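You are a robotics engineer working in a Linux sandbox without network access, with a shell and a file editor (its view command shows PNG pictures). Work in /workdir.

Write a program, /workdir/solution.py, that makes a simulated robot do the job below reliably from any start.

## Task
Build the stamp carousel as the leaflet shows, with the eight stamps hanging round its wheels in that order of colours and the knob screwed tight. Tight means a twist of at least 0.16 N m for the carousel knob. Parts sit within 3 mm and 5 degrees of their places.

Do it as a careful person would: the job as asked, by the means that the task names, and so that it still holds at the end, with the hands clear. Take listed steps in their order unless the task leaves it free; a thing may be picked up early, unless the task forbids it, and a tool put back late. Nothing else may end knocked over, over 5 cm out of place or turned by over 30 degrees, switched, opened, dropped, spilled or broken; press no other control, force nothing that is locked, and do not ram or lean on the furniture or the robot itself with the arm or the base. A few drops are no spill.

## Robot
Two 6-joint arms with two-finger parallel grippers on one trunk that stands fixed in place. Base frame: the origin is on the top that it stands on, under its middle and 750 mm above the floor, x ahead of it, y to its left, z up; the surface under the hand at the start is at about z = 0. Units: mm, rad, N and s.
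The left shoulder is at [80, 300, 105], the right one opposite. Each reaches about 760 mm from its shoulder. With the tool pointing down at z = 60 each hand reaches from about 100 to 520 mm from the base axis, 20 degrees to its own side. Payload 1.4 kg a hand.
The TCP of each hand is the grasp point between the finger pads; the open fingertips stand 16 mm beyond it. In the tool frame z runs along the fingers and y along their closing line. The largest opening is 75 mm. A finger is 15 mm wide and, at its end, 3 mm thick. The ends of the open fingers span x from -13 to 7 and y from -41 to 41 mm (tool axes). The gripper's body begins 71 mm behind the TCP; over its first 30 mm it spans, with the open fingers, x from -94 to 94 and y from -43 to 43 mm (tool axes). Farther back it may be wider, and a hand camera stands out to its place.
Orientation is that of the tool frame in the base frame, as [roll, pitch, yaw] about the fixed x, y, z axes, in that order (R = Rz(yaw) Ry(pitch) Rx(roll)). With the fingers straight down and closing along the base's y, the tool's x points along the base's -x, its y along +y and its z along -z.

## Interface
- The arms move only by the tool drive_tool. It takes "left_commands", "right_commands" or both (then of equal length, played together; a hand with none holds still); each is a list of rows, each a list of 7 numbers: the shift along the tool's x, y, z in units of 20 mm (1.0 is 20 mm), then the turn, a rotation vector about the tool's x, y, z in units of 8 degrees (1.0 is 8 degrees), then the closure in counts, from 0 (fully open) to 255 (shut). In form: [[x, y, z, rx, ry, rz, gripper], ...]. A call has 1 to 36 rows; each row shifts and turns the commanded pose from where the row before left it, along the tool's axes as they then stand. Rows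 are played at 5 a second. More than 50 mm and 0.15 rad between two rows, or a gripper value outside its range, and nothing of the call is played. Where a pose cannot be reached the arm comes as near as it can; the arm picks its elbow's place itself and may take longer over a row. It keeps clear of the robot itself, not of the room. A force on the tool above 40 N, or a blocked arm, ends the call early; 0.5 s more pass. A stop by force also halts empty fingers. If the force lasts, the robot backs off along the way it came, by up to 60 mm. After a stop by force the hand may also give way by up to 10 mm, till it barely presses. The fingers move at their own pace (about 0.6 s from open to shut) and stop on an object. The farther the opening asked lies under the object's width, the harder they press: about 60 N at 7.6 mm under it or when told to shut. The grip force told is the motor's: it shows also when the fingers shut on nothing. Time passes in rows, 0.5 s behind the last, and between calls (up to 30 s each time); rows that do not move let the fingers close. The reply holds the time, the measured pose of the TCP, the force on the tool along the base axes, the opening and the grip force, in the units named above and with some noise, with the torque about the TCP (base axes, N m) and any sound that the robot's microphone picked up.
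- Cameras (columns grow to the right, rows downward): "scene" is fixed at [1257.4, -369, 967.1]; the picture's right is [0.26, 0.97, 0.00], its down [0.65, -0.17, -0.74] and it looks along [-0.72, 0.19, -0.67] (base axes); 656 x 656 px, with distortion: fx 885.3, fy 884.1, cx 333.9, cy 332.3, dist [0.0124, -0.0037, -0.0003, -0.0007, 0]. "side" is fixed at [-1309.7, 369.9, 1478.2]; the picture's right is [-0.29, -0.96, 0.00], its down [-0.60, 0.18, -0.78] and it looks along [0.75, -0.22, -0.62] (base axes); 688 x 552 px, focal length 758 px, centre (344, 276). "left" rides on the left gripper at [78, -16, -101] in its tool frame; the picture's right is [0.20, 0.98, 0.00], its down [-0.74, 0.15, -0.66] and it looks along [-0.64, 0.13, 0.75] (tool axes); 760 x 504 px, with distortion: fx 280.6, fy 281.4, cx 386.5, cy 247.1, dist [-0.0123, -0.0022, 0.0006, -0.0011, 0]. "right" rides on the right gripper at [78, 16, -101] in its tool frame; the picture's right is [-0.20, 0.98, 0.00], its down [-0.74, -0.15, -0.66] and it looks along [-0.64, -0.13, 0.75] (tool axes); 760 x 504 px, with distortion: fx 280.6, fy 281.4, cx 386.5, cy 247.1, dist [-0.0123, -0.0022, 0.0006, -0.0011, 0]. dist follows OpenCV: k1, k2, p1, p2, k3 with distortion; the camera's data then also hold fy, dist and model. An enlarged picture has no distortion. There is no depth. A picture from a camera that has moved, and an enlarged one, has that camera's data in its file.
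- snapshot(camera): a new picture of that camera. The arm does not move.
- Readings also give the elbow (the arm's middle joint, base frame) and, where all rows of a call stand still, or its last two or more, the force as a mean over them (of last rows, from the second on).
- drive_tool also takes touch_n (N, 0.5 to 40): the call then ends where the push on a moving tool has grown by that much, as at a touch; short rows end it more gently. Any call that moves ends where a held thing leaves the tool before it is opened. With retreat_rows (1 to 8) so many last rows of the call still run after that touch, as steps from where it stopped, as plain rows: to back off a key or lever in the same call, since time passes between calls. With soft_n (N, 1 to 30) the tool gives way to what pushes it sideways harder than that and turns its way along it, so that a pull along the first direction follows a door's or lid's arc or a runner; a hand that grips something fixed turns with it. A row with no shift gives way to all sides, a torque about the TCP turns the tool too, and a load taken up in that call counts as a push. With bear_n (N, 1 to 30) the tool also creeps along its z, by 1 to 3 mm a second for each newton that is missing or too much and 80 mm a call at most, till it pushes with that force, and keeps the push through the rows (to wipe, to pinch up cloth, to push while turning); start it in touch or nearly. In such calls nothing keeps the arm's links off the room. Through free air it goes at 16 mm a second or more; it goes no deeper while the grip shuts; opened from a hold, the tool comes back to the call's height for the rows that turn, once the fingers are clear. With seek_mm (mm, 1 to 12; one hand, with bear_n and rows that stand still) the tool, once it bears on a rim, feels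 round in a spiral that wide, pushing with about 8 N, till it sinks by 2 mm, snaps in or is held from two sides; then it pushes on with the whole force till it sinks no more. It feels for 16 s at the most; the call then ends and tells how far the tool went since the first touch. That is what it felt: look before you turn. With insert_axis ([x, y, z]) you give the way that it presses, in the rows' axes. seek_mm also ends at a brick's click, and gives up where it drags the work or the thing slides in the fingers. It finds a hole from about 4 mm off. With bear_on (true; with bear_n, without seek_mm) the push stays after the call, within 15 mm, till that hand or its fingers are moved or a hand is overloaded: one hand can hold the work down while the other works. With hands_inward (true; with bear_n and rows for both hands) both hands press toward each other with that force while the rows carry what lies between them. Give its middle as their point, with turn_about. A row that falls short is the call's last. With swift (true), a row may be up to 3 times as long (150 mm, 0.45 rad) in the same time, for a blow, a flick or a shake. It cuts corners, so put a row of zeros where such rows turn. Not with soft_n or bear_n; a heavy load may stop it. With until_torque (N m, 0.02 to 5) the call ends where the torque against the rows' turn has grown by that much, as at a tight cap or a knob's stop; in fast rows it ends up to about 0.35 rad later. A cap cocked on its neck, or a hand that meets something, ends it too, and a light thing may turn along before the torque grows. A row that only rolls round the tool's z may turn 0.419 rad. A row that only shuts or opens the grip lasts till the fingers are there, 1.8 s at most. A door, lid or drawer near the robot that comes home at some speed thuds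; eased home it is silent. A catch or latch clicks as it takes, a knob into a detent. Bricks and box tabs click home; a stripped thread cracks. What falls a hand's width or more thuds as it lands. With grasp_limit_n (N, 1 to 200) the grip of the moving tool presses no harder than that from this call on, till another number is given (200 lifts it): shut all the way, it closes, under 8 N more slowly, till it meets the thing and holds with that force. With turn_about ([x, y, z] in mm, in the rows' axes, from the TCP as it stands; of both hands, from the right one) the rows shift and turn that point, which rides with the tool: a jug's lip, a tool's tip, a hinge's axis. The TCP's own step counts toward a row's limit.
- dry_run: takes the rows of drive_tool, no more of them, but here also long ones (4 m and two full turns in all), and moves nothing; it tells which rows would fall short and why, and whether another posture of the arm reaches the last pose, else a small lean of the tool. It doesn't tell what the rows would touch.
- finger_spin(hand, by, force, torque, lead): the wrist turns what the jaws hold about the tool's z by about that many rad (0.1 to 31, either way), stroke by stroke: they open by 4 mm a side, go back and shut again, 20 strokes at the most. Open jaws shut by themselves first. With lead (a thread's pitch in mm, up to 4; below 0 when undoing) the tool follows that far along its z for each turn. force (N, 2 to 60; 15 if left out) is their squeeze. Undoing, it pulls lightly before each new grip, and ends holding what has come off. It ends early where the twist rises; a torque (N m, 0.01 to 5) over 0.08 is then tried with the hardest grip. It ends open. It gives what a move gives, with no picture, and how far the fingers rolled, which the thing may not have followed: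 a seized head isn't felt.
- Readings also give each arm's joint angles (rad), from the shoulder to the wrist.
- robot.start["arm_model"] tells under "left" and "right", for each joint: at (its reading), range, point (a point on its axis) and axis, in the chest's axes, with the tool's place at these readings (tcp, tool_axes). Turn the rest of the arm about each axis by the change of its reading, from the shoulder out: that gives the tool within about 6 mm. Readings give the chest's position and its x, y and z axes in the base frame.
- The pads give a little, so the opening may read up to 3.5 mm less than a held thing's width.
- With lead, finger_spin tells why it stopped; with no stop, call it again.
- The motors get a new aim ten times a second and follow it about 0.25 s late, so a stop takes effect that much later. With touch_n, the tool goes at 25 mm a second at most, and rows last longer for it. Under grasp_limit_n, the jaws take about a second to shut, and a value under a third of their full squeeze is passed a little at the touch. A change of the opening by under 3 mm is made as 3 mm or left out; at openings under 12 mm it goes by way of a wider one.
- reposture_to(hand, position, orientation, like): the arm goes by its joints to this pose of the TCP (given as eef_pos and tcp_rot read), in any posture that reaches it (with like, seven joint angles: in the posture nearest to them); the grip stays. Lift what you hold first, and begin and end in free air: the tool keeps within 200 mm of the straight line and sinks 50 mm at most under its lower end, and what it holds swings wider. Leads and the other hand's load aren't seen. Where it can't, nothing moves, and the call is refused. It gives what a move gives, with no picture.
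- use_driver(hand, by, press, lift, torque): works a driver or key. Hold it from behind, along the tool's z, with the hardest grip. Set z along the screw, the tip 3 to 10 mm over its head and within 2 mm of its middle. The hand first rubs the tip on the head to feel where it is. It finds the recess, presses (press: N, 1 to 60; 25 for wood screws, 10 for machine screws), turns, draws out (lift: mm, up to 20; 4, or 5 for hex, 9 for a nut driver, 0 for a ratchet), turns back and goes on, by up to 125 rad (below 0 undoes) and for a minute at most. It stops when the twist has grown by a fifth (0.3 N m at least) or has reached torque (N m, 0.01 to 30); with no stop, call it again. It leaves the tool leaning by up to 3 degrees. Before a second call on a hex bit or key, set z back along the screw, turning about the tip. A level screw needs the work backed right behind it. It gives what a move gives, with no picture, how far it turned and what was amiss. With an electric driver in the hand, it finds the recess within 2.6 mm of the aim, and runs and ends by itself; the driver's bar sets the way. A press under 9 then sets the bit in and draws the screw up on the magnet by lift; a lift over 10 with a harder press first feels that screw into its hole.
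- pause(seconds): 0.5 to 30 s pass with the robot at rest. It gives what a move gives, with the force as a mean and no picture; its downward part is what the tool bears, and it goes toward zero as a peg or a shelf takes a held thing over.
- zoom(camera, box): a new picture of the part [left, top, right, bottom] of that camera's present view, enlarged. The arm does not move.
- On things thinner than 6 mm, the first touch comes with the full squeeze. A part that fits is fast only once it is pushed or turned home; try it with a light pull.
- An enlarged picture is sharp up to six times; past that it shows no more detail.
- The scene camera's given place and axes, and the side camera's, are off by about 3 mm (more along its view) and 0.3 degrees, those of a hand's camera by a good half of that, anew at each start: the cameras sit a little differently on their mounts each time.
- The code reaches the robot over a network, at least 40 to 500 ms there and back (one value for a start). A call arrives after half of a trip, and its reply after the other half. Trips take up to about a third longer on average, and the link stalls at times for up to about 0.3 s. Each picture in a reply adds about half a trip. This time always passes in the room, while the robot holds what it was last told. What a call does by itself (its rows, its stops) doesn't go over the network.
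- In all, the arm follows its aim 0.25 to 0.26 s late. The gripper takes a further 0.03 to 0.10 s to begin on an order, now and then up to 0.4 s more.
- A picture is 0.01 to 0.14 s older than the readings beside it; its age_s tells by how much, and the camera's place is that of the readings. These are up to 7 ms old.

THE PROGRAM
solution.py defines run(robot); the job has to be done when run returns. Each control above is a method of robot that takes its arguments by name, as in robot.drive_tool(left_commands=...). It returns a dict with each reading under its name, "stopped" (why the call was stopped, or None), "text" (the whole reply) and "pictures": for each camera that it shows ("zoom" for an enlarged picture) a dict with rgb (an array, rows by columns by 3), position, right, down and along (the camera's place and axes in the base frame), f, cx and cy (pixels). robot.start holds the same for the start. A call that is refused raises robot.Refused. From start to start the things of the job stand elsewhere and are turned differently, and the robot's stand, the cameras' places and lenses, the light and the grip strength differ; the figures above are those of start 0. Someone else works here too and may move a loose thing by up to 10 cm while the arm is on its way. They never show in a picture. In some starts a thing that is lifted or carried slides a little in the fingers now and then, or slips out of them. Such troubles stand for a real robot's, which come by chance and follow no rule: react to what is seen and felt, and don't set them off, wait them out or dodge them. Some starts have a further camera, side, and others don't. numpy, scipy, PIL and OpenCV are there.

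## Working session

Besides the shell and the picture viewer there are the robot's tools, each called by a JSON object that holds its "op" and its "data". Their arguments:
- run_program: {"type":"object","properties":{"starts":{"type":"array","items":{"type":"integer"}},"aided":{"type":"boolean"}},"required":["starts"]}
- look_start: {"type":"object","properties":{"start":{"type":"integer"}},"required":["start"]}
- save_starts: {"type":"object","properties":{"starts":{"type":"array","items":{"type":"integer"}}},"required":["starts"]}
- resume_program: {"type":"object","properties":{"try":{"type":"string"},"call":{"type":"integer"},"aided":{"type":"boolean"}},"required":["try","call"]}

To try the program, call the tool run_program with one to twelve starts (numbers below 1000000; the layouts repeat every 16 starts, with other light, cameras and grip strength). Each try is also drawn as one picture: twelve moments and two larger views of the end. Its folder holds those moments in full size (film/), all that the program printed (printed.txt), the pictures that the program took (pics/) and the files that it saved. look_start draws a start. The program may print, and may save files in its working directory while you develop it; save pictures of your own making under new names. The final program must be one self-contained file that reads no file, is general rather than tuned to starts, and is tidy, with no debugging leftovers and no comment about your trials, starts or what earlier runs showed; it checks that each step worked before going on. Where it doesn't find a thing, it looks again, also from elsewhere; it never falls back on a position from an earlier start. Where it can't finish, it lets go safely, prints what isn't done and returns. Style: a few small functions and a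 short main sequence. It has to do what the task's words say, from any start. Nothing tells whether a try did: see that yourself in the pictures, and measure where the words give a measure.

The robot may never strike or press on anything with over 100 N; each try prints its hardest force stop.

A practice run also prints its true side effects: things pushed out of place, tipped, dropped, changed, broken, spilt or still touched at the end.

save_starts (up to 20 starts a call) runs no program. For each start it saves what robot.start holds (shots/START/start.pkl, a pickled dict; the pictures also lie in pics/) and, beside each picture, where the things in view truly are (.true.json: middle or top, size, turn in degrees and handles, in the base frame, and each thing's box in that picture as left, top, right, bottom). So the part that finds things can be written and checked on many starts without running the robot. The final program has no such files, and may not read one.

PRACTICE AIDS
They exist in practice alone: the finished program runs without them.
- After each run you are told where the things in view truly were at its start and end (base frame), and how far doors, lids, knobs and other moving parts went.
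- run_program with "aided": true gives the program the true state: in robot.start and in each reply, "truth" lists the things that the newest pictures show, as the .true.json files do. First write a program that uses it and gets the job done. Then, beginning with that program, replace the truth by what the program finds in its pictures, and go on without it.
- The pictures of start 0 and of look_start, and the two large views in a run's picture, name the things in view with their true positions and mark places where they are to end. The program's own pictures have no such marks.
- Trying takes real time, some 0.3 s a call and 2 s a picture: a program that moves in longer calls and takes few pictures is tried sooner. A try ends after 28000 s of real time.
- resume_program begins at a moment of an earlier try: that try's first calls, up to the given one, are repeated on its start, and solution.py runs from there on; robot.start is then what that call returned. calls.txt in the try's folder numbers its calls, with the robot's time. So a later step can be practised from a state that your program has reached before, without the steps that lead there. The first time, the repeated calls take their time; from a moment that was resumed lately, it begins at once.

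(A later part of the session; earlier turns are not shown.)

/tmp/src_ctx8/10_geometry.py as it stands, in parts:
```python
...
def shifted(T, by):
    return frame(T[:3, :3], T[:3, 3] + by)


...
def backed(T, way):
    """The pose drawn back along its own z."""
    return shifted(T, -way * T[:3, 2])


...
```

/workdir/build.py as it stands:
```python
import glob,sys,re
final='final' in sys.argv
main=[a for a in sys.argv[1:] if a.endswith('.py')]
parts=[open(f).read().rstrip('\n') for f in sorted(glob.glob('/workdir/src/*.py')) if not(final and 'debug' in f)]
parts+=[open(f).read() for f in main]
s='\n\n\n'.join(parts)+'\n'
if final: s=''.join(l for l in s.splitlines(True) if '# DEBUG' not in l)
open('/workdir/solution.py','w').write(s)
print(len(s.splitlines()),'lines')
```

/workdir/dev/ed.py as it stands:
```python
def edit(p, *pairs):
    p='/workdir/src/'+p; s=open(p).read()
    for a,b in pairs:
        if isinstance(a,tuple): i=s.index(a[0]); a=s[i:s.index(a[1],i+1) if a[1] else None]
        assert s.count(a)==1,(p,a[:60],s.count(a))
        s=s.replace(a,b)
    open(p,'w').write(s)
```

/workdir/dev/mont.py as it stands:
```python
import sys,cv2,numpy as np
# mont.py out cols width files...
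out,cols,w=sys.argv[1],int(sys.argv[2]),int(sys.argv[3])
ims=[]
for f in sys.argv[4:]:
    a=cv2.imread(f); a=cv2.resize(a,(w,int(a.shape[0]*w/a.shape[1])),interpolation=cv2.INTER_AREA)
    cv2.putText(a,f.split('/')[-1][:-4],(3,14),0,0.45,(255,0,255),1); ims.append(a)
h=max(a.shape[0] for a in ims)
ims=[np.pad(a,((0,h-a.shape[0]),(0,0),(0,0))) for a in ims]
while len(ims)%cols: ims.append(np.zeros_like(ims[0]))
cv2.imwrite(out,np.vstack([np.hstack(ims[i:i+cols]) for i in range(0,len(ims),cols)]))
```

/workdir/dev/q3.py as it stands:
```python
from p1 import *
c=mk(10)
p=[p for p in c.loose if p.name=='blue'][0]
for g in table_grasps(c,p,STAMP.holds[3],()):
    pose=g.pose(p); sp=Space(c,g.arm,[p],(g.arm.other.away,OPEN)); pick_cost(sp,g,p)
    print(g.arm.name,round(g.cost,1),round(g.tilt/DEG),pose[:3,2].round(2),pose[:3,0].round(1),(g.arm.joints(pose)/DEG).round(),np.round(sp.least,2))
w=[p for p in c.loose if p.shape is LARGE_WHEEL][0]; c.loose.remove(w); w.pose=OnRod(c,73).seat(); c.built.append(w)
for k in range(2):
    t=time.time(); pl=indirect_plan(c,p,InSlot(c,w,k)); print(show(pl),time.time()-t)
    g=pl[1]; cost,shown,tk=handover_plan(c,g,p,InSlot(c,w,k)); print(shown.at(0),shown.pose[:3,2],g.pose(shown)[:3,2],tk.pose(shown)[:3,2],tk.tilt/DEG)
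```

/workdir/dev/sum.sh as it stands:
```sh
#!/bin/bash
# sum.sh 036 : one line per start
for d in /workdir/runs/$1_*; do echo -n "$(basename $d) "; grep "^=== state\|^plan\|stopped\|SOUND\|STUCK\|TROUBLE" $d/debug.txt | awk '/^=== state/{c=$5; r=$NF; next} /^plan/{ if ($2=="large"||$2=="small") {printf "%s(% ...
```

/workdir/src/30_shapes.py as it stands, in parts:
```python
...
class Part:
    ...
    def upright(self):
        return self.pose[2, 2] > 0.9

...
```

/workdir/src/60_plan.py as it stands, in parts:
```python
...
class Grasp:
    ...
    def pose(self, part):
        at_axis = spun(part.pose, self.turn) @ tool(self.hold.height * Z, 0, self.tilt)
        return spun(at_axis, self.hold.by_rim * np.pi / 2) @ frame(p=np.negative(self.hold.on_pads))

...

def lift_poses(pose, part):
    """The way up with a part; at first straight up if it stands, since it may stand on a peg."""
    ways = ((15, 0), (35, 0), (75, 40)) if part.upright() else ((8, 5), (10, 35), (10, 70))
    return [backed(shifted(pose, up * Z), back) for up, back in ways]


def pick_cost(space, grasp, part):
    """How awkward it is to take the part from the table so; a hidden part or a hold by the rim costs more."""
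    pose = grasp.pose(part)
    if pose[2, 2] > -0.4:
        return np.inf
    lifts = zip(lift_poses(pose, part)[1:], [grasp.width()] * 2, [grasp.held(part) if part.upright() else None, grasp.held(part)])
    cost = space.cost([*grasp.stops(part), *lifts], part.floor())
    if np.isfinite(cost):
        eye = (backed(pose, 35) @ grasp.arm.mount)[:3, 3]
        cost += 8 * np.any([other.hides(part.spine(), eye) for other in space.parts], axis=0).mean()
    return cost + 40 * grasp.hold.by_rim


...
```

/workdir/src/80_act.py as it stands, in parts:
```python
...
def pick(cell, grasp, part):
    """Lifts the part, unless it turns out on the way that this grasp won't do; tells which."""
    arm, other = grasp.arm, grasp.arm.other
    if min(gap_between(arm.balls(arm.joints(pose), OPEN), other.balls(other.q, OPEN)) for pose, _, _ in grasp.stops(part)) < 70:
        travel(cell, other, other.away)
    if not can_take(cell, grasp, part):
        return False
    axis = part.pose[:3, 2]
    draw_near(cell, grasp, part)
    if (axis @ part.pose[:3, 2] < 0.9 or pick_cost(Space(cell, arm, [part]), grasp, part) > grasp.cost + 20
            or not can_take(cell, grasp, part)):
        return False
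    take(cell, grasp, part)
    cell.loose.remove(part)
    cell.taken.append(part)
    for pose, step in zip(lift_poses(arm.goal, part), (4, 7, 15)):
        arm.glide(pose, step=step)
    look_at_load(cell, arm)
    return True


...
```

```bash
cd /workdir/dev; cat > e1.py <<'E'
from ed import edit
edit('60_plan.py',
(("\ndef lift_poses(","def pick_cost("),'''    def lifts(self, pose, part):
        """The way up; at first straight up with a standing part, which may stand on a peg, and rim first by the rim."""
        ways = ((15, 0), (35, 0), (75, 40)) if part.upright() else ((8, 5), (10, 35), (10, 70))
        aside = self.hold.by_rim * part.pose[:3, 2]
        return [backed(shifted(pose, up * Z - min(back, 25) * aside), back) for up, back in ways]


'''),
("lift_poses(pose, part)[1:]","grasp.lifts(pose, part)[1:]"))
edit('80_act.py',("lift_poses(pose, part)","grasp.lifts(pose, part)"),("lift_poses(arm.goal, part)","grasp.lifts(arm.goal, part)"))
E
python3 e1.py; python3 q3.py; sed -n 105,145p ../src/60_plan.py; cat ../src/45_find.py
```

```text
left 53.1 90 [ 0.01 -0.35 -0.94] [-0.2 -0.9  0.3] [ 47. -15. 145.  66.  14. -30.] [18.66  0.05]
left 55.6 90 [ 0.04 -0.18 -0.98] [-0.2 -1.   0.2] [ 41. -28. 148.  65.   9. -38.] [11.35  0.06]
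left 62.8 90 [-0.03 -0.5  -0.86] [-0.2 -0.8  0.5] [ 52.  -3. 141.  67.  17. -23.] [8.93 0.04]
l90:53+25 3.614762783050537
[280. -50. 170.] [ 0.15 -0.21  0.97] [ 0.4  -0.88 -0.25] [ 0.53  0.58 -0.62] 50.0
l90:53+25 3.610290288925171
[280. -50. 170.] [ 0.15 -0.21  0.97] [ 0.4  -0.88 -0.25] [ 0.53  0.58 -0.62] 50.0
@dataclass
class Grasp:
    """How a hand takes a part: at which of its holds, tilted from its axis and turned about it."""
    arm: Arm
    hold: Hold
    tilt: float
    turn: float = 0
    cost: float = 0

    def pose(self, part):
        at_axis = spun(part.pose, self.turn) @ tool(self.hold.height * Z, 0, self.tilt)
        return spun(at_axis, self.hold.by_rim * np.pi / 2) @ frame(p=np.negative(self.hold.on_pads))

    def held(self, part):
        return part.moved(inv(self.pose(part)))

    def width(self):
        return self.hold.width

    def opening(self):
        return self.hold.width + self.hold.spare

    def stops(self, part):
        return [(backed(self.pose(part), way), self.opening(), None) for way in (0, 25, 50, STAND_OFF)]

    def fits(self, part):
        """Whether the shut fingers keep off the part's wider pieces."""
        wider = [c for c in self.held(part).cylinders() if c[6] > self.width() / 2 + 1]
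        return self.hold.by_rim or not wider or gaps_to(hand_balls(self.arm.side, self.width()), np.array(wider)).min() > 0.5

    def lifts(self, pose, part):
        """The way up; at first straight up with a standing part, which may stand on a peg, and rim first by the rim."""
        ways = ((15, 0), (35, 0), (75, 40)) if part.upright() else ((8, 5), (10, 35), (10, 70))
        aside = self.hold.by_rim * part.pose[:3, 2]
        return [backed(shifted(pose, up * Z - min(back, 25) * aside), back) for up, back in ways]


def pick_cost(space, grasp, part):
    """How awkward it is to take the part from the table so; a hidden part or a hold by the rim costs more."""
    pose = grasp.pose(part)
    if pose[2, 2] > -0.4:
# ---------------------------------------------------------------- finding things

STEP, TILE = 4, 15
GRID = np.stack(np.meshgrid(np.arange(-60, 780, STEP), np.arange(-570, 570, STEP), [4], indexing="ij"), -1)[:, :, 0]


def resting(shape, rest, place, yaw):
    """A part at rest on a surface at the place; yaw is where its top points if it lies."""
    R = rot(yaw * Z) @ rot(rest[0] * Y)
    return Part(shape, frame(R, place + rest[1] * Z - shape.height / 2 * R[:, 2]))


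def scan(view, shape, rest, blur=2.5):
    """For each place of GRID: how well the shape at rest fits there (NaN if out of view), and at which yaw."""
    lying = abs(np.sin(rest[0])) > 0.5
    yaws = np.arange(0, 180 if shape is TUBE else 360, 15) * DEG if lying else [0.0]
    middles = GRID + rest[1] * Z
    seen = view.sees(middles) & (norm(middles - view.eye(), axis=2) < 750)
    fits, turns = np.full(seen.shape, np.nan), np.zeros(seen.shape)
    for i, j in product(*(range(0, n, TILE) for n in seen.shape)):
        tile = np.s_[i:i + TILE, j:j + TILE]
        places = middles[tile][seen[tile]]
        if len(places):
            centre, scores = places.mean(0), []
            for yaw in yaws:
                R = rot(yaw * Z) @ rot(rest[0] * Y)
                points, tangents = shape.sketch((view.eye() - centre) @ R)
                scores.append(view.scores(centre + points @ R.T, tangents @ R.T, (places - centre)[:, None], blur))
            fits[tile][seen[tile]], turns[tile][seen[tile]] = np.max(scores, 0), np.take(yaws, np.argmax(scores, 0))
    tone = view.tone_at(shape, GRID + (10 if shape is FOOT else rest[1]) * Z)
    if shape is KNOB:
        tone *= 1 - np.mean([view.tone_at(shape, middles + 32 * level(a)) for a in np.arange(8) * np.pi / 4], 0)
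    return fits * (0.3 + 0.7 * maximum_filter(tone, 3)), turns


def peaks(fits, count):
    fits = np.nan_to_num(fits)
    cells = np.argwhere((fits == maximum_filter(fits, 7)) & (fits > 0.05))
    return sorted(map(tuple, cells), key=lambda c: -fits[c])[:count]


def fit_foot(view, foot):
    """Fits the foot in a view whose camera may be off by several degrees."""
    for sigma in ([10, 10, 10, 0.05, 0.05, 0], [3, 3, 3, 0.02, 0.02, 0]):
        foot = fit(view, foot, spread(sigma))
    return foot


def find_foot(view):
    """The best fit of the foot anywhere in a view that is not calibrated yet."""
    told, guesses = view.pose, []
    for error in np.arange(-7.5, 8, 2.5) * DEG:
        view.pose = told @ frame(rot(error * X))
        fits = scan(view, FOOT, FOOT.rests[0], 3)[0]
        guesses += [(fits[c], resting(FOOT, FOOT.rests[0], GRID[c], 0).moved(told @ inv(view.pose))) for c in peaks(fits, 2)]
    view.pose = told
    found = [fit_foot(view, foot) for _, foot in sorted(guesses, key=lambda g: -g[0])[:6]]
    for foot in found:
        foot.score *= looks_right(view, foot)
    return max(found, key=lambda foot: foot.score, default=None)


def looks_right(view, part):
    """From 0 to 1: whether the part has its tone and, if it is all black, stands out from what is around it."""
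    solid = part.cylinders()[-1:] if part.shape.slots else part.cylinders()[:1 if part.shape is FOOT else 2]
    inside, near, far = (view.silhouette(solid, margin) & view.mask for margin in (-2, 2, 6))
    share = [view.tone(part.shape)[region].sum(dtype=float) / (region.sum() + 1) for region in (inside, far & ~near)]
    return np.clip(0.3 + 1.4 * share[0] if part.shape is STAMP or part.shape.slots else 0.4 + share[0] - share[1], 0.3, 1)


def turned_to_fit(view, wheel):
    """The wheel turned so that its slots lie on the picture's."""
    yaws = np.arange(-180, 180, 2 * wheel.shape.slots) * DEG / wheel.shape.slots
    turned = [wheel.turned(yaw) for yaw in yaws]
    points, tangents = wheel.shape.slotted_rim(1.5)
    return max(turned, key=lambda w: view.scores(apply(w.pose, points), tangents @ w.pose[:3, :3].T, np.zeros((1, 1, 3)), 2))


def rest_doubt(part, reach):
    """How far a part that stands or lies on a level surface may be off."""
    lean = 0.07 if part.lying() else 0.004
    return spread([reach] * 3 + [lean, lean, 0.02 * bool(part.shape.slots)], part.pose[:3, :3])


def fit_resting(view, guess):
    """Fits a part at rest, and rates the fit."""
    part = fit(view, guess, rest_doubt(guess, 4))
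    if guess.shape.slots:
        part = fit(view, turned_to_fit(view, part), rest_doubt(part, 1))
    in_sight = view.sees(part.spine()).mean()
    part.score *= looks_right(view, part) * min(1, in_sight + 0.3)
    return part


def guesses(views, shape, rest, count):
    """The likeliest places of a shape at this rest, as two views agree on them."""
    fits, turns = np.nan_to_num(np.array([scan(view, shape, rest) for view in views])).swapaxes(0, 1)
    agreed = cv2.GaussianBlur(np.sort(maximum_filter(fits, (1, 3, 3)), 0)[-2:].mean(0), (0, 0), 1)
    found = []
    for i, j in peaks(agreed, count):
        yaw = turns[fits[:, i, j].argmax(), i, j]
        ends = (0, np.pi) if 1 < rest[0] < 2 and shape is not TUBE else (0,)
        found += [resting(shape, rest, GRID[i, j], yaw + end) for end in ends]
    return found


def confirm(views, guess):
    """The guess placed and rated by the nearest views that show it, and its fits in those that agree."""
    seeing = sorted((v for v in views if v.sees(guess.middle())), key=lambda v: norm(guess.middle() - v.eye()))
    fits = sorted(((fit_resting(v, guess), v) for v in seeing[:4]), key=lambda pair: -pair[0].score)
    if not fits:
        return guess, []
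    best = fits[0][0]
    score = 0.6 * best.score + 0.4 * (fits[1][0].score if len(fits) > 1 else 0.4)
    fits = [(part, view) for part, view in fits if part.score >= 0.7 * best.score]
    weights, places = [np.diag([0.01, 0.01, 1])], [guess.middle()]
    for part, view in fits:
        ray = unit(part.middle() - view.eye())
        weights.append(np.eye(3) - 0.97 * np.outer(ray, ray))
        places.append(part.middle())
    middle = np.linalg.solve(sum(weights), sum(w @ p for w, p in zip(weights, places)))
    colour = np.median([view.colour(part.at(59), 6) / (view.colour(part.at(30), 2).mean() + 1) for part, view in fits], axis=0)
    return Part(guess.shape, shifted(best.pose, middle - best.middle()), guess.shape.name, colour, score), fits


def find_parts(views, shape, count):
    """Up to count parts of the shape, which are then covered in the views."""
    found, doubtful = [], []

    def accept(candidates, least):
        for part, fits in sorted(candidates, key=lambda c: -c[0].score):
            if len(found) < count and part.score > least and all(norm(part.middle() - p.middle()) > 22 for p in found):
                found.append(part)
                for fitted, view in fits:
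                    view.cover(fitted.cylinders())

    for rest in shape.rests:
        if len(found) < count:
            candidates = [confirm(views, g) for g in guesses(views, shape, rest, count - len(found) + 5)]
            debug("candidates", shape.height, rest, np.array([c[0].score for c in candidates]))  # DEBUG
            accept(candidates, 0.8)
            doubtful += candidates
    accept(doubtful, 0.6)
    return found


def name_stamps(stamps, names):
    """Gives each stamp the one of these colours that its head has, judged against its wooden neck."""
    misfit = np.log([s.colour + 0.05 for s in stamps])[:, None] - np.log([np.add(COLOURS[n], 0.05) for n in names])
    misfit -= 0.5 * misfit.mean(2, keepdims=True)
    for i, j in zip(*linear_sum_assignment((misfit ** 2).sum(2))):
        stamps[i].name = names[j]
```

```bash
cd /workdir; sed -i 's/STUCK\\|TROUBLE/STUCK\\|TROUBLE\\|REFUSED/; s/"(59,"||$5=="(45,"||$5=="(16,"/"(59,"||$5=="(45,"||$5=="(16,"/' dev/sum.sh; python3 build.py; python3 -m pyflakes solution.py 2>&1 | head
```

```text
1999 lines
python3.13: No module named pyflakes
```

{"op": "run_program", "data": {"starts": [26,44,22,27,3], "aided": true}}

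```text
start 26: the program ran to its end; ended at 1589 s after 1223 calls; force stops 0; side effects: none; picture: runs/040_start26/film.png
truly, at the start (base frame, mm): carousel foot middle [378.0, 160.0, 91.0], turned -111.0 degrees; spacer tube middle [257.0, 502.0, 28.0], turned -107.0 degrees; large stamp wheel middle [424.0, 347.0, 19.0], turned 10.0 degrees; urgent stamp middle [291.0, -46.0, 43.0], turned -85.0 degrees; shipped stamp middle [135.0, 317.0, 14.0], turned 80.0 degrees; checked stamp middle [232.0, -115.0, 43.0], turned -85.0 degrees; draft stamp middle [264.0, 319.0, 43.0], turned -71.0 degrees; void stamp middle [307.0, 400.0, 43.0], turned 159.0 degrees; spacer tube middle [272.0, -177.0, 36.0], turned -85.0 degrees; small stamp wheel middle [441.0, -22.0, 19.0], turned -8.0 degrees; filed stamp middle [249.0, 386.0, 43.0], turned 7.0 degrees; received stamp middle [384.0, -132.0, 43.0], turned -17.0 degrees; export stamp middle [436.0, -197.0, 43.0], turned -71.0 degrees; carousel knob middle [466.0, -122.0, 20.0], turned -32.0 degrees; ballpoint pen middle [321.0, -270.0, 4.0], turned -172.0 degrees; left stamp board middle [365.0, 375.0, 12.0], turned -90.0 degrees
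truly, at the end (base frame, mm): carousel foot middle [378.0, 159.0, 91.0], turned -111.0 degrees; spacer tube middle [378.0, 159.0, 123.0], turned -167.0 degrees; large stamp wheel middle [378.0, 159.0, 84.0], turned -43.0 degrees; urgent stamp middle [384.0, 212.0, 65.0], turned -41.0 degrees; shipped stamp middle [331.0, 181.0, 65.0], turned -81.0 degrees; checked stamp middle [342.0, 121.0, 65.0], turned -15.0 degrees; draft stamp middle [403.0, 113.0, 65.0], turned -140.0 degrees; void stamp middle [430.0, 169.0, 65.0], turned 157.0 degrees; spacer tube middle [378.0, 159.0, 46.0], turned -17.0 degrees; small stamp wheel middle [377.0, 159.0, 161.0], turned 2.0 degrees; filed stamp middle [410.0, 179.0, 142.0], turned -47.0 degrees; received stamp middle [344.0, 177.0, 142.0], turned 15.0 degrees; export stamp middle [378.0, 120.0, 142.0], turned -21.0 degrees; carousel knob middle [378.0, 159.0, 185.0], turned -12.0 degrees; right stamp board middle [341.0, -107.0, 12.0], turned -86.0 degrees; left stamp board middle [365.0, 375.0, 12.0], turned -90.0 degrees
truly, parts that move: file cover turns from 0 (shut) to 178 (open) degrees: -0 at the start, -0 to -0 on the way, -0 at the end
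Trouble: the left arm was stopped: the part slipped out of its fingers
The carousel is built and its knob is tight.

start 44: the program ran to its end; ended at 2109 s after 1424 calls; force stops 0; side effects: none; picture: runs/040_start44/film.png
truly, at the start (base frame, mm): carousel foot middle [335.0, 8.0, 91.0], turned -80.0 degrees; spacer tube middle [200.0, 269.0, 36.0], turned -151.0 degrees; large stamp wheel middle [397.0, 184.0, 19.0], turned -98.0 degrees; urgent stamp middle [259.0, -163.0, 43.0], turned -90.0 degrees; shipped stamp middle [205.0, 160.0, 43.0], turned -90.0 degrees; checked stamp middle [450.0, -393.0, 14.0], turned -10.0 degrees; draft stamp middle [254.0, 247.0, 43.0], turned -155.0 degrees; void stamp middle [205.0, 225.0, 43.0], turned -90.0 degrees; spacer tube middle [228.0, -292.0, 36.0], turned -90.0 degrees; small stamp wheel middle [403.0, -214.0, 19.0], turned 8.0 degrees; filed stamp middle [270.0, 160.0, 43.0], turned -90.0 degrees; received stamp middle [194.0, -162.0, 43.0], turned -90.0 degrees; export stamp middle [258.0, -228.0, 43.0], turned -90.0 degrees; carousel knob middle [386.0, -380.0, 12.0], turned 32.0 degrees; left stamp board middle [315.0, 225.0, 12.0], turned -90.0 degrees; right stamp board middle [303.0, -228.0, 12.0], turned -90.0 degrees
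truly, at the end (base frame, mm): carousel foot middle [336.0, 8.0, 91.0], turned -81.0 degrees; spacer tube middle [336.0, 8.0, 123.0], turned 163.0 degrees; large stamp wheel middle [336.0, 8.0, 84.0], turned -85.0 degrees; urgent stamp middle [324.0, -44.0, 65.0], turned -47.0 degrees; shipped stamp middle [380.0, -19.0, 65.0], turned -87.0 degrees; checked stamp middle [376.0, 43.0, 65.0], turned -83.0 degrees; draft stamp middle [315.0, 56.0, 65.0], turned 147.0 degrees; void stamp middle [283.0, 3.0, 65.0], turned -119.0 degrees; spacer tube middle [336.0, 8.0, 46.0], turned -113.0 degrees; small stamp wheel middle [335.0, 8.0, 161.0], turned 47.0 degrees; filed stamp middle [298.0, -4.0, 142.0], turned -106.0 degrees; received stamp middle [364.0, -19.0, 142.0], turned -99.0 degrees; export stamp middle [345.0, 46.0, 142.0], turned -92.0 degrees; carousel knob middle [336.0, 8.0, 185.0], turned 82.0 degrees; right stamp board middle [303.0, -229.0, 12.0], turned -91.0 degrees; left stamp board middle [315.0, 225.0, 12.0], turned -90.0 degrees
Trouble: the left arm was stopped: the part slipped out of its fingers
Trouble: the part in the fingers is not to be made out
Trouble: the right arm was stopped: it fell short
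The carousel is built and its knob is tight.

start 22: the program ran to its end; ended at 1490 s after 1185 calls; force stops 0; side effects: none; picture: runs/040_start22/film.png
truly, at the start (base frame, mm): carousel foot middle [351.0, -51.0, 91.0], turned -57.0 degrees; spacer tube middle [112.0, 69.0, 36.0], turned -108.0 degrees; large stamp wheel middle [235.0, 173.0, 19.0], turned -37.0 degrees; urgent stamp middle [440.0, -224.0, 43.0], turned -49.0 degrees; shipped stamp middle [89.0, 116.0, 43.0], turned -91.0 degrees; checked stamp middle [434.0, -316.0, 43.0], turned -49.0 degrees; draft stamp middle [173.0, 67.0, 43.0], turned -45.0 degrees; void stamp middle [154.0, -4.0, 43.0], turned 127.0 degrees; spacer tube middle [502.0, -342.0, 36.0], turned -49.0 degrees; small stamp wheel middle [615.0, -166.0, 19.0], turned -140.0 degrees; filed stamp middle [219.0, 21.0, 43.0], turned -45.0 degrees; received stamp middle [391.0, -266.0, 43.0], turned -49.0 degrees; export stamp middle [483.0, -273.0, 43.0], turned -49.0 degrees; carousel knob middle [666.0, -312.0, 12.0], turned -117.0 degrees; right stamp board middle [517.0, -244.0, 12.0], turned -49.0 degrees; tape roll middle [403.0, 382.0, 24.0], turned -135.0 degrees
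truly, at the end (base frame, mm): carousel foot middle [352.0, -51.0, 91.0], turned -57.0 degrees; spacer tube middle [351.0, -51.0, 46.0], turned -166.0 degrees; large stamp wheel middle [352.0, -51.0, 84.0], turned -76.0 degrees; urgent stamp middle [300.0, -64.0, 65.0], turned -20.0 degrees; shipped stamp middle [348.0, -104.0, 65.0], turned -157.0 degrees; checked stamp middle [400.0, -71.0, 65.0], turned 11.0 degrees; draft stamp middle [385.0, -12.0, 65.0], turned -52.0 degrees; void stamp middle [324.0, -7.0, 65.0], turned 133.0 degrees; spacer tube middle [351.0, -51.0, 123.0], turned -27.0 degrees; small stamp wheel middle [352.0, -51.0, 161.0], turned -122.0 degrees; filed stamp middle [319.0, -31.0, 142.0], turned -41.0 degrees; received stamp middle [351.0, -90.0, 142.0], turned 10.0 degrees; export stamp middle [385.0, -33.0, 142.0], turned -28.0 degrees; carousel knob middle [352.0, -51.0, 185.0], turned 32.0 degrees; left stamp board middle [205.0, 99.0, 12.0], turned -45.0 degrees; right stamp board middle [517.0, -244.0, 12.0], turned -49.0 degrees
The carousel is built and its knob is tight.

start 27: the program ran to its end; ended at 1945 s after 1327 calls; force stops 0; side effects: none; picture: runs/040_start27/film.png
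truly, at the start (base frame, mm): carousel foot middle [358.0, 186.0, 91.0], turned 86.0 degrees; spacer tube middle [221.0, 371.0, 36.0], turned 80.0 degrees; large stamp wheel middle [442.0, 406.0, 19.0], turned -81.0 degrees; urgent stamp middle [479.0, -262.0, 14.0], turned -15.0 degrees; shipped stamp middle [296.0, 472.0, 43.0], turned 150.0 degrees; checked stamp middle [255.0, -95.0, 43.0], turned -90.0 degrees; draft stamp middle [275.0, 329.0, 43.0], turned 0.0 degrees; void stamp middle [259.0, 373.0, 43.0], turned -88.0 degrees; spacer tube middle [290.0, -160.0, 36.0], turned -90.0 degrees; small stamp wheel middle [490.0, -19.0, 19.0], turned 175.0 degrees; filed stamp middle [327.0, 310.0, 43.0], turned -88.0 degrees; received stamp middle [255.0, -30.0, 43.0], turned -90.0 degrees; export stamp middle [320.0, -95.0, 43.0], turned -90.0 degrees; carousel knob middle [453.0, -154.0, 20.0], turned 89.0 degrees; left stamp board middle [369.0, 377.0, 12.0], turned -88.0 degrees; ballpoint pen middle [321.0, -270.0, 4.0], turned -172.0 degrees
truly, at the end (base frame, mm): carousel foot middle [358.0, 186.0, 91.0], turned 86.0 degrees; spacer tube middle [358.0, 185.0, 123.0], turned 7.0 degrees; large stamp wheel middle [358.0, 185.0, 84.0], turned -114.0 degrees; urgent stamp middle [363.0, 237.0, 65.0], turned -64.0 degrees; shipped stamp middle [310.0, 206.0, 65.0], turned 88.0 degrees; checked stamp middle [322.0, 146.0, 65.0], turned -75.0 degrees; draft stamp middle [384.0, 140.0, 65.0], turned -3.0 degrees; void stamp middle [408.0, 196.0, 65.0], turned -87.0 degrees; spacer tube middle [358.0, 186.0, 46.0], turned -64.0 degrees; small stamp wheel middle [358.0, 185.0, 161.0], turned -180.0 degrees; filed stamp middle [391.0, 167.0, 142.0], turned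 -108.0 degrees; received stamp middle [357.0, 224.0, 142.0], turned -91.0 degrees; export stamp middle [324.0, 167.0, 142.0], turned -71.0 degrees; carousel knob middle [358.0, 186.0, 185.0], turned 127.0 degrees; left stamp board middle [369.0, 377.0, 12.0], turned -88.0 degrees; ballpoint pen middle [321.0, -270.0, 4.0], turned -172.0 degrees
truly, parts that move: file cover turns from 0 (shut) to 178 (open) degrees: -0 at the start, -0 to -0 on the way, -0 at the end
Trouble: a part is not where it was
The carousel is built and its knob is tight.

start 3: the program ran to its end; ended at 1559 s after 1293 calls; force stops 0; side effects: none; picture: runs/040_start3/film.png
truly, at the start (base frame, mm): carousel foot middle [339.0, -49.0, 91.0], turned -143.0 degrees; spacer tube middle [141.0, 8.0, 36.0], turned 114.0 degrees; large stamp wheel middle [253.0, 147.0, 19.0], turned -45.0 degrees; urgent stamp middle [455.0, -228.0, 43.0], turned -44.0 degrees; shipped stamp middle [173.0, -25.0, 43.0], turned -45.0 degrees; checked stamp middle [456.0, -320.0, 43.0], turned -44.0 degrees; draft stamp middle [62.0, 145.0, 35.0], turned -60.0 degrees; void stamp middle [163.0, 89.0, 43.0], turned 83.0 degrees; spacer tube middle [527.0, -340.0, 36.0], turned -44.0 degrees; small stamp wheel middle [599.0, -131.0, 19.0], turned 41.0 degrees; filed stamp middle [219.0, 21.0, 43.0], turned -45.0 degrees; received stamp middle [409.0, -274.0, 43.0], turned -44.0 degrees; export stamp middle [655.0, -234.0, 43.0], turned -9.0 degrees; carousel knob middle [595.0, -280.0, 20.0], turned -44.0 degrees; tape roll middle [403.0, 382.0, 24.0], turned -135.0 degrees; right stamp board middle [533.0, -241.0, 12.0], turned -44.0 degrees
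truly, at the end (base frame, mm): carousel foot middle [340.0, -50.0, 91.0], turned -144.0 degrees; spacer tube middle [340.0, -50.0, 123.0], turned 9.0 degrees; large stamp wheel middle [341.0, -50.0, 84.0], turned -77.0 degrees; urgent stamp middle [375.0, -11.0, 65.0], turned -14.0 degrees; shipped stamp middle [314.0, -5.0, 65.0], turned -29.0 degrees; checked stamp middle [289.0, -61.0, 65.0], turned 1.0 degrees; draft stamp middle [335.0, -102.0, 65.0], turned -129.0 degrees; void stamp middle [388.0, -71.0, 65.0], turned 78.0 degrees; spacer tube middle [339.0, -50.0, 46.0], turned -36.0 degrees; small stamp wheel middle [340.0, -50.0, 161.0], turned 70.0 degrees; filed stamp middle [376.0, -63.0, 142.0], turned -9.0 degrees; received stamp middle [334.0, -12.0, 142.0], turned 43.0 degrees; export stamp middle [311.0, -74.0, 142.0], turned 26.0 degrees; carousel knob middle [340.0, -50.0, 185.0], turned -4.0 degrees; left stamp board middle [205.0, 99.0, 12.0], turned -45.0 degrees; tape roll middle [403.0, 382.0, 24.0], turned -135.0 degrees
Trouble: the right arm was stopped: the part slipped out of its fingers
The carousel is built and its knob is tight.
```

```bash
cd /workdir; cp -r src /tmp/src_040; dev/sum.sh 040 | cut -c1-1100
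```

```text
040_start22 tube(r) [SOUND 120 heard: thud] large(l) black(l) blue(r) yellow(l) red(r) green(r) tube(r) small(r) orange(l) purple(r) white(r) knob*(r) [stopped right [-0.91  1.25  0.16  0.07  1.87  1.03] ['time: 1073.3', "right hand out of reach, approached as f] [stopped right [ 0.77  1.93 -2.23  2.13  2.47  2.06] ['time: 1213.6', "right hand out of reach, approached as f] calls 746 real 1400
040_start26 tube(l) [SOUND 112 heard: thud] large(l) green(l) red(l) yellow(l) black(l) blue*(l) [REFUSED] blue*(l) [REFUSED] blue*(l) [REFUSED] blue*(l) [REFUSED] blue*(l) [REFUSED] blue*(l) [REFUSED] blue*(l) [stopped left [ 0.12  0.26 -0.39  0.27  0.08 -0.03] ['time: 559.2', "left joints allow a turn about the tool's ] [TROUBLE the left arm was stopped: the part slipped out of its fingers 397] blue*(l) [REFUSED] blue*(l) [REFUSED] blue*(l) [REFUSED] blue*(l) [REFUSED] blue*(l) tube(l) small(l) white(l) purple(r) orange(l) knob(l) calls 825 real 1565
040_start27 tube(l) large(l) green(r) blue(l) yellow(l) black(l) red*(r) tube(l) small(l) orange(l) purple(r) white(l) knob(l) [TROUBLE a part is not where it was 727] knob(l) calls 907 real 1818
040_start3 tube(r) large(l) blue(l) green(r) black(r) yellow(r) red(r) tube(r) small(r) orange(l) purple(r) white(r) [SOUND 705 heard: thud] [stopped right [-2.44  2.43  0.89 -0.31  0.32  0.  ] ['time: 851.6', "right joints allow a turn about the tool'] [TROUBLE the right arm was stopped: the part slipped out of its fingers 705] white(l) knob(r) calls 871 real 1494
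040_start44 tube(l) large(l) red(r) black(r) blue(r) yellow(l) green*(r) [SOUND 441 heard: thud] [stopped left [-0.84  0.93  0.02 -0.48 -0.3  -0.45] ['time: 684.7', "left joints allow a turn about the tool's ] [TROUBLE the left arm was stopped: the part slipped out of its fingers 441] green*(r) tube(r) small(r) orange(r) white(l) purple(l) [TROUBLE the part in the fingers is not to be made out 821] knob(r) [stopped right [-0.59  1.32  2.16  0.2   0.5   1.03] ['time: 1695.7', "right hand out of reach, approached as f] [stopped right [ 0.47  2.86 -9.96  6.82 -0.29 -0.1 ] ['time: 1703.1', "right joints allow a turn about the tool] [TROUBLE the right arm was stopped: it fell short 1155] calls 1155 real 2669
```

View /workdir/runs/040_start44/film.png

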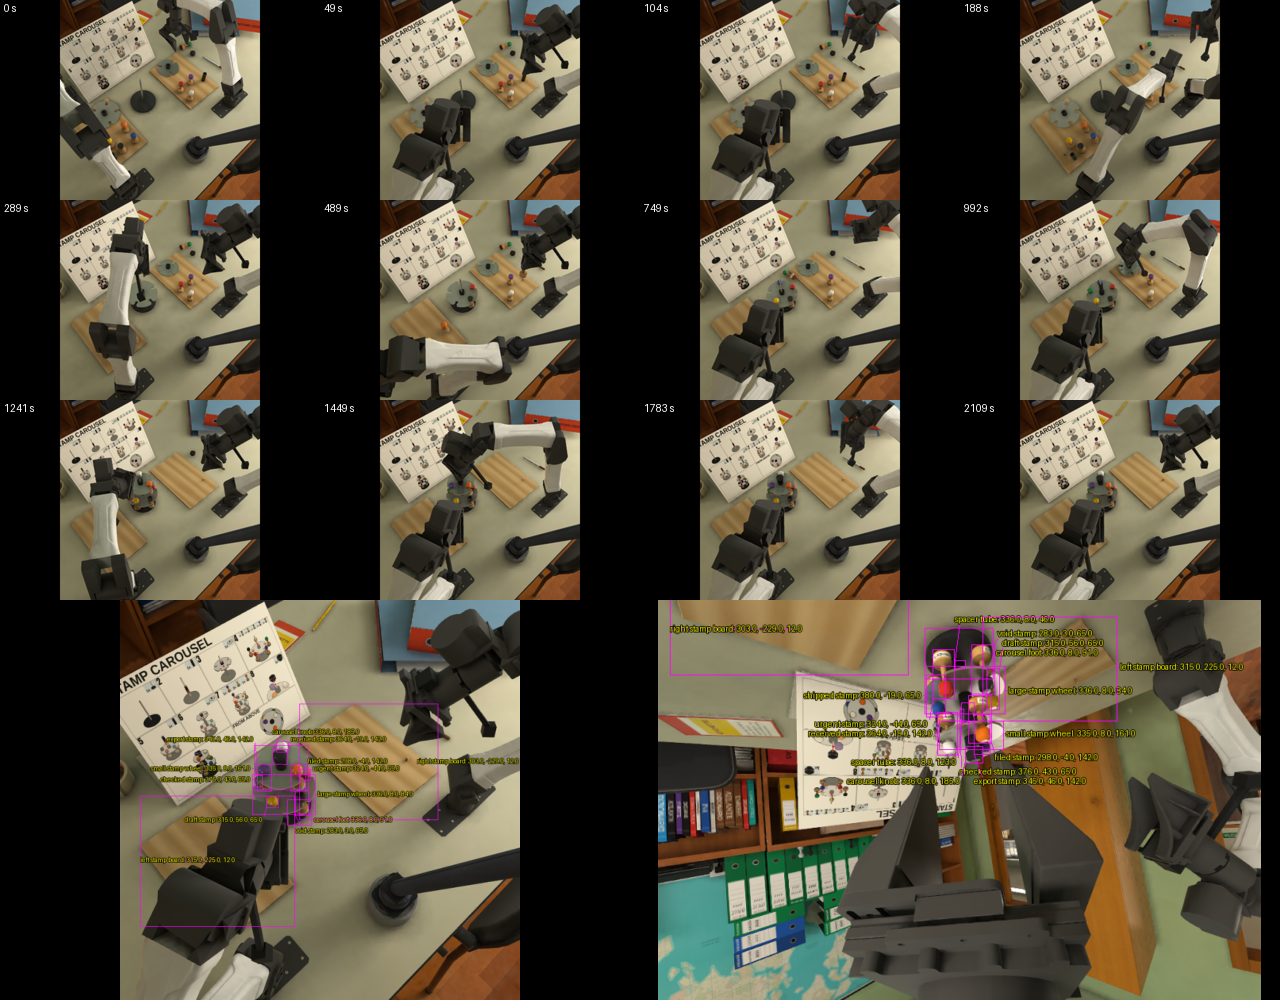

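```bash
cd /workdir; n=$(grep -n "^plan blue" runs/040_start26/debug.txt | head -1 | cut -d: -f1); tail -n +$n runs/040_start26/debug.txt | grep -v "^route\|crept\|^candidates\|   truth\|CHECK" | head -75 | cut -c1-230
```

```text
plan blue 47.41 left (9, 30) -120.0
REFUSED
plan blue 50.68 left (9, 30) -115.0
REFUSED
plan blue 53.71 left (9, 30) -120.0
spot left [0.86 0.38] [-3.76 -0.19 -0.63] in hand [ 24.41   0.94 103.21] [0.]
REFUSED
plan blue 57.56 left (9, 30) -120.0
REFUSED
plan blue 82.93 left (9, 18) 90.0
REFUSED
plan blue 94.45 left (9, 18) 90.0
REFUSED
plan blue 94.59 left (9, 18) 90.0
spot left [0.84 0.29] [ 2.32 -1.21 -0.29] in hand [ -4.68  22.48 103.2 ] [0.92]
spot left [0.84] [0.21 0.14 0.65] in hand [-0.46 26.24 55.53] [0.]
spot left [0.82] [ 0.32  0.08 -0.22] in hand [-2.39 26.47 23.8 ] [0.]
gripped left 17.7 18 24.2 off [-3.01 -1.32  0.33]
stopped left [ 0.12  0.26 -0.39  0.27  0.08 -0.03] ['time: 559.2', "left joints allow a turn about the tool's z of: [0.698, -1.047]", 'stopped in row 4 (left hand): the held thing left the tool; the commanded pose is now the measu
TROUBLE the left arm was stopped: the part slipped out of its fingers 397
=== state trouble0 call 397 time 559.2 310.5 real 836
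carousel [0 0 0] 1.33
measure left [0.83 0.87 0.   0.  ] [0.09] [ 1.2 -1.  -1.4  0.   0.2  0. ] [ 1.7  1.  -3.7 -0.2  0.6 -0.1]
measure right [0.86 0.86 0.   0.  ] [-0.16] [ 1.1  0.4 -5.6 -0.2  0.7  0. ] [-1.   0.3  4.4  0.3 -0.5  0.2]
found small wheel [444.34 -21.93  16.25] [0. 0. 1.] 0.95
found orange [247.07 391.93  42.09] [ 0. -0.  1.] 0.92
found white [ 388.66 -133.77   40.01] [-0. -0.  1.] 0.88
found purple [ 439.53 -200.     38.92] [0. 0. 1.] 0.88
found blue [131.99 321.33  17.05] [-0.97  0.23 -0.05] 0.81
found tube [253.91 506.58  31.42] [ 0. -0.  1.] 1.0
found knob [ 470.64 -122.98   16.39] [ 0. -0.  1.] 1.0
plan blue 48.14 left (9, 30) -120.0
REFUSED
plan blue 55.67 left (9, 30) -115.0
REFUSED
plan blue 61.59 left (9, 30) -120.0
REFUSED
plan blue 73.58 left (9, 30) -110.0
REFUSED
plan blue 78.22 left (9, 18) 90.0
spot left [0.81 0.31] [ 0.48 -2.83 -0.18] in hand [  0.88  23.65 106.49] [0.95]
spot left [0.82] [0.5  0.1  0.32] in hand [-1.6  25.54 55.12] [0.]
spot left [0.82] [ 0.09  0.16 -0.07] in hand [-1.78 26.61 23.04] [0.]
gripped left 18.5 18 23.9 off [-1.03 -0.74  0.44]
load left 0.75 [-1.85 -1.68  6.58] [ 4.31 -1.43 -0.77]
load left 0.76 [-0.93  1.41  1.58] [ 2.9  -0.55  1.61]
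spot right [0.85] [ 4.1   2.11 -4.25] in hand [ 17.08  -1.15 109.97] []
spot right [0.76] [-1.32  0.93 -0.28] in hand [19.95  1.28 57.3 ] []
spot right [0.81] [-0.2  -0.13 -0.07] in hand [18.73  0.02 23.84] []
gripped right 22.9 24 24.3 off [-1.    1.4  -2.56]
load right 0.79 [ 0.12  0.85 -0.06] [-0.15 -0.16  0.09]
measure right [0.79 0.85 0.87 0.6 ] [-1.7 -1.6  0.6  0.3 -0.5  0.2] [-0.25] [ 2.6 -1.9  8.9  0.6 -0.3 -0. ] [-2.6  2.5 -5.6 -0.6  0.1  0.3]
before the slot [57.52  8.64  1.42]
measure right [0.75 0.74 0.8  0.7 ] [-0.2  0.1  0.6  0.1 -0.3  0.1] [-0.02] [-0.6  0.   0.4  0.  -0.1 -0. ] [-2.1  2.6 -5.9 -0.7  0.2  0.4]
before the slot [28.87 -0.26  7.53]
measure right [0.78 0.85 0.73 0.65] [ 0.3  0.4  0.5 -0.4  0.5 -0.1] [-1.06] [-0.8 -0.6 -1.  -0.   0.2 -0. ] [-2.1  3.1 -4.7 -0.4 -0.3  0.7]
in the slot -0.34 0.17 7.31 [0.54 0.45 0.78]
measure right [0.79 0.82 0.   0.  ] [-0.29] [-2.4  1.5  0.7 -0.1 -0.1  0. ] [ 0.2  1.7 -5.5 -0.3 -0.3  0.6]
=== state 08 call 527 time 739.5 772.9 real 1102
plan tube 13.95 left (45, 18) 35.0
spot left [1.] [ 0.22  1.59 -1.29] in hand [  9.45   2.03 102.84] [0.95]
spot left [1.] [ 0.88 -2.07  0.99] in hand [ 9.11 -0.64 53.3 ] [0.]
spot left [1.] [ 0.01 -0.35 -0.48] in hand [10.57  0.77 21.78] [0.]
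gripped left 16.9 18 24.2 off [-0.06  0.16 -1.39]
load left 0.96 [-0.94  0.07 -0.23] [-0.04  0.21  0.05]
measure left [0.76 0.85 0.96 0.78] [ 0.7  0.2 -0.5  0.1  0.5  0.1] [0.45] [-0.6  1.4  1.5 -0.1 -0.1  0. ] [ 3.2 -0.2 -6.1 -0.2  0.8 -0. ]
over the rod [ 0.93 -0.1  20.27] [ 0.81 -0.65]
measure left [0.77 0.85 0.98 0.71] [-0.2  0.  -0.7 -0.   0.2  0. ] [-0.02] [ 0.  -0.1  0.4 -0.   0.   0. ] [ 3.3  0.  -6.6 -0.2  0.8 -0.1]
over the rod [-1.02  0.03  2.76] [ 0.43 -0.56]
measure left [0.8  0.86 0.98 0.85] [-0.4  0.1 -0.6 -0.1 -0.   0. ] [0.3] [ 0.4  1.1  0.3 -0.   0.   0. ] [ 3.  -1.1 -6.9 -0.1  0.8 -0.3]
over the rod [-0.84 -0.11 -8.15] [-0.05 -0.33]
measure left [0.82 0.82 0.   0.  ] [-0.3] [-1.2 -0.9  0.2 -0.  -0.1  0. ] [ 3.2 -0.5 -6.9 -0.1  0.9 -0.1]
=== state 09 call 568 time 817.8 772.9 real 1158
plan small wheel 13.11 left (17, 24) 30.0
spot left [0.97] [-3.04 -1.82  6.06] in hand [-1.74 -3.72 88.78] [0.   0.77 0.97]
```

```bash
cd /workdir; ls runs/040_start26/dbg | tr '\n' ' ' | cut -c1-100; python3 - <<'E'
import glob,re
fs=sorted(glob.glob('/workdir/runs/040_start26/dbg/*'))
print(' '.join(f.split('/')[-1][:-4] for f in fs[85:140]))
E
```

```text
001_first_sight.jpg 002_first_sight.jpg 003_bearings.jpg 004_bearings.jpg 005_bearings.jpg 006_beari
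086_load 087_measure 088_measure 089_measure 090_measure 091_measure 092_measure 093_measure 094_measure 095_spot 096_spot 097_spot 098_spot 099_measure 100_measure 101_measure 102_measure 103_survey 104_survey 105_survey 106_survey 107_survey 108_survey 109_survey 110_survey 111_survey 112_survey 113_survey 114_survey 115_spot 116_spot 117_spot 118_load 119_load 120_spot 121_spot 122_spot 123_load 124_measure 125_measure 126_measure 127_measure 128_measure 129_measure 130_measure 131_measure 132_spot 133_spot 134_spot 135_load 136_measure 137_measure 138_measure 139_measure 140_measure
```

```bash
cd /workdir; d=runs/040_start26/dbg; python3 dev/mont.py /tmp/m.jpg 3 520 $d/097_spot.jpg $d/098_spot.jpg $d/117_spot.jpg $d/118_load.jpg $d/119_load.jpg $d/122_spot.jpg
```

```text
(no output)
```

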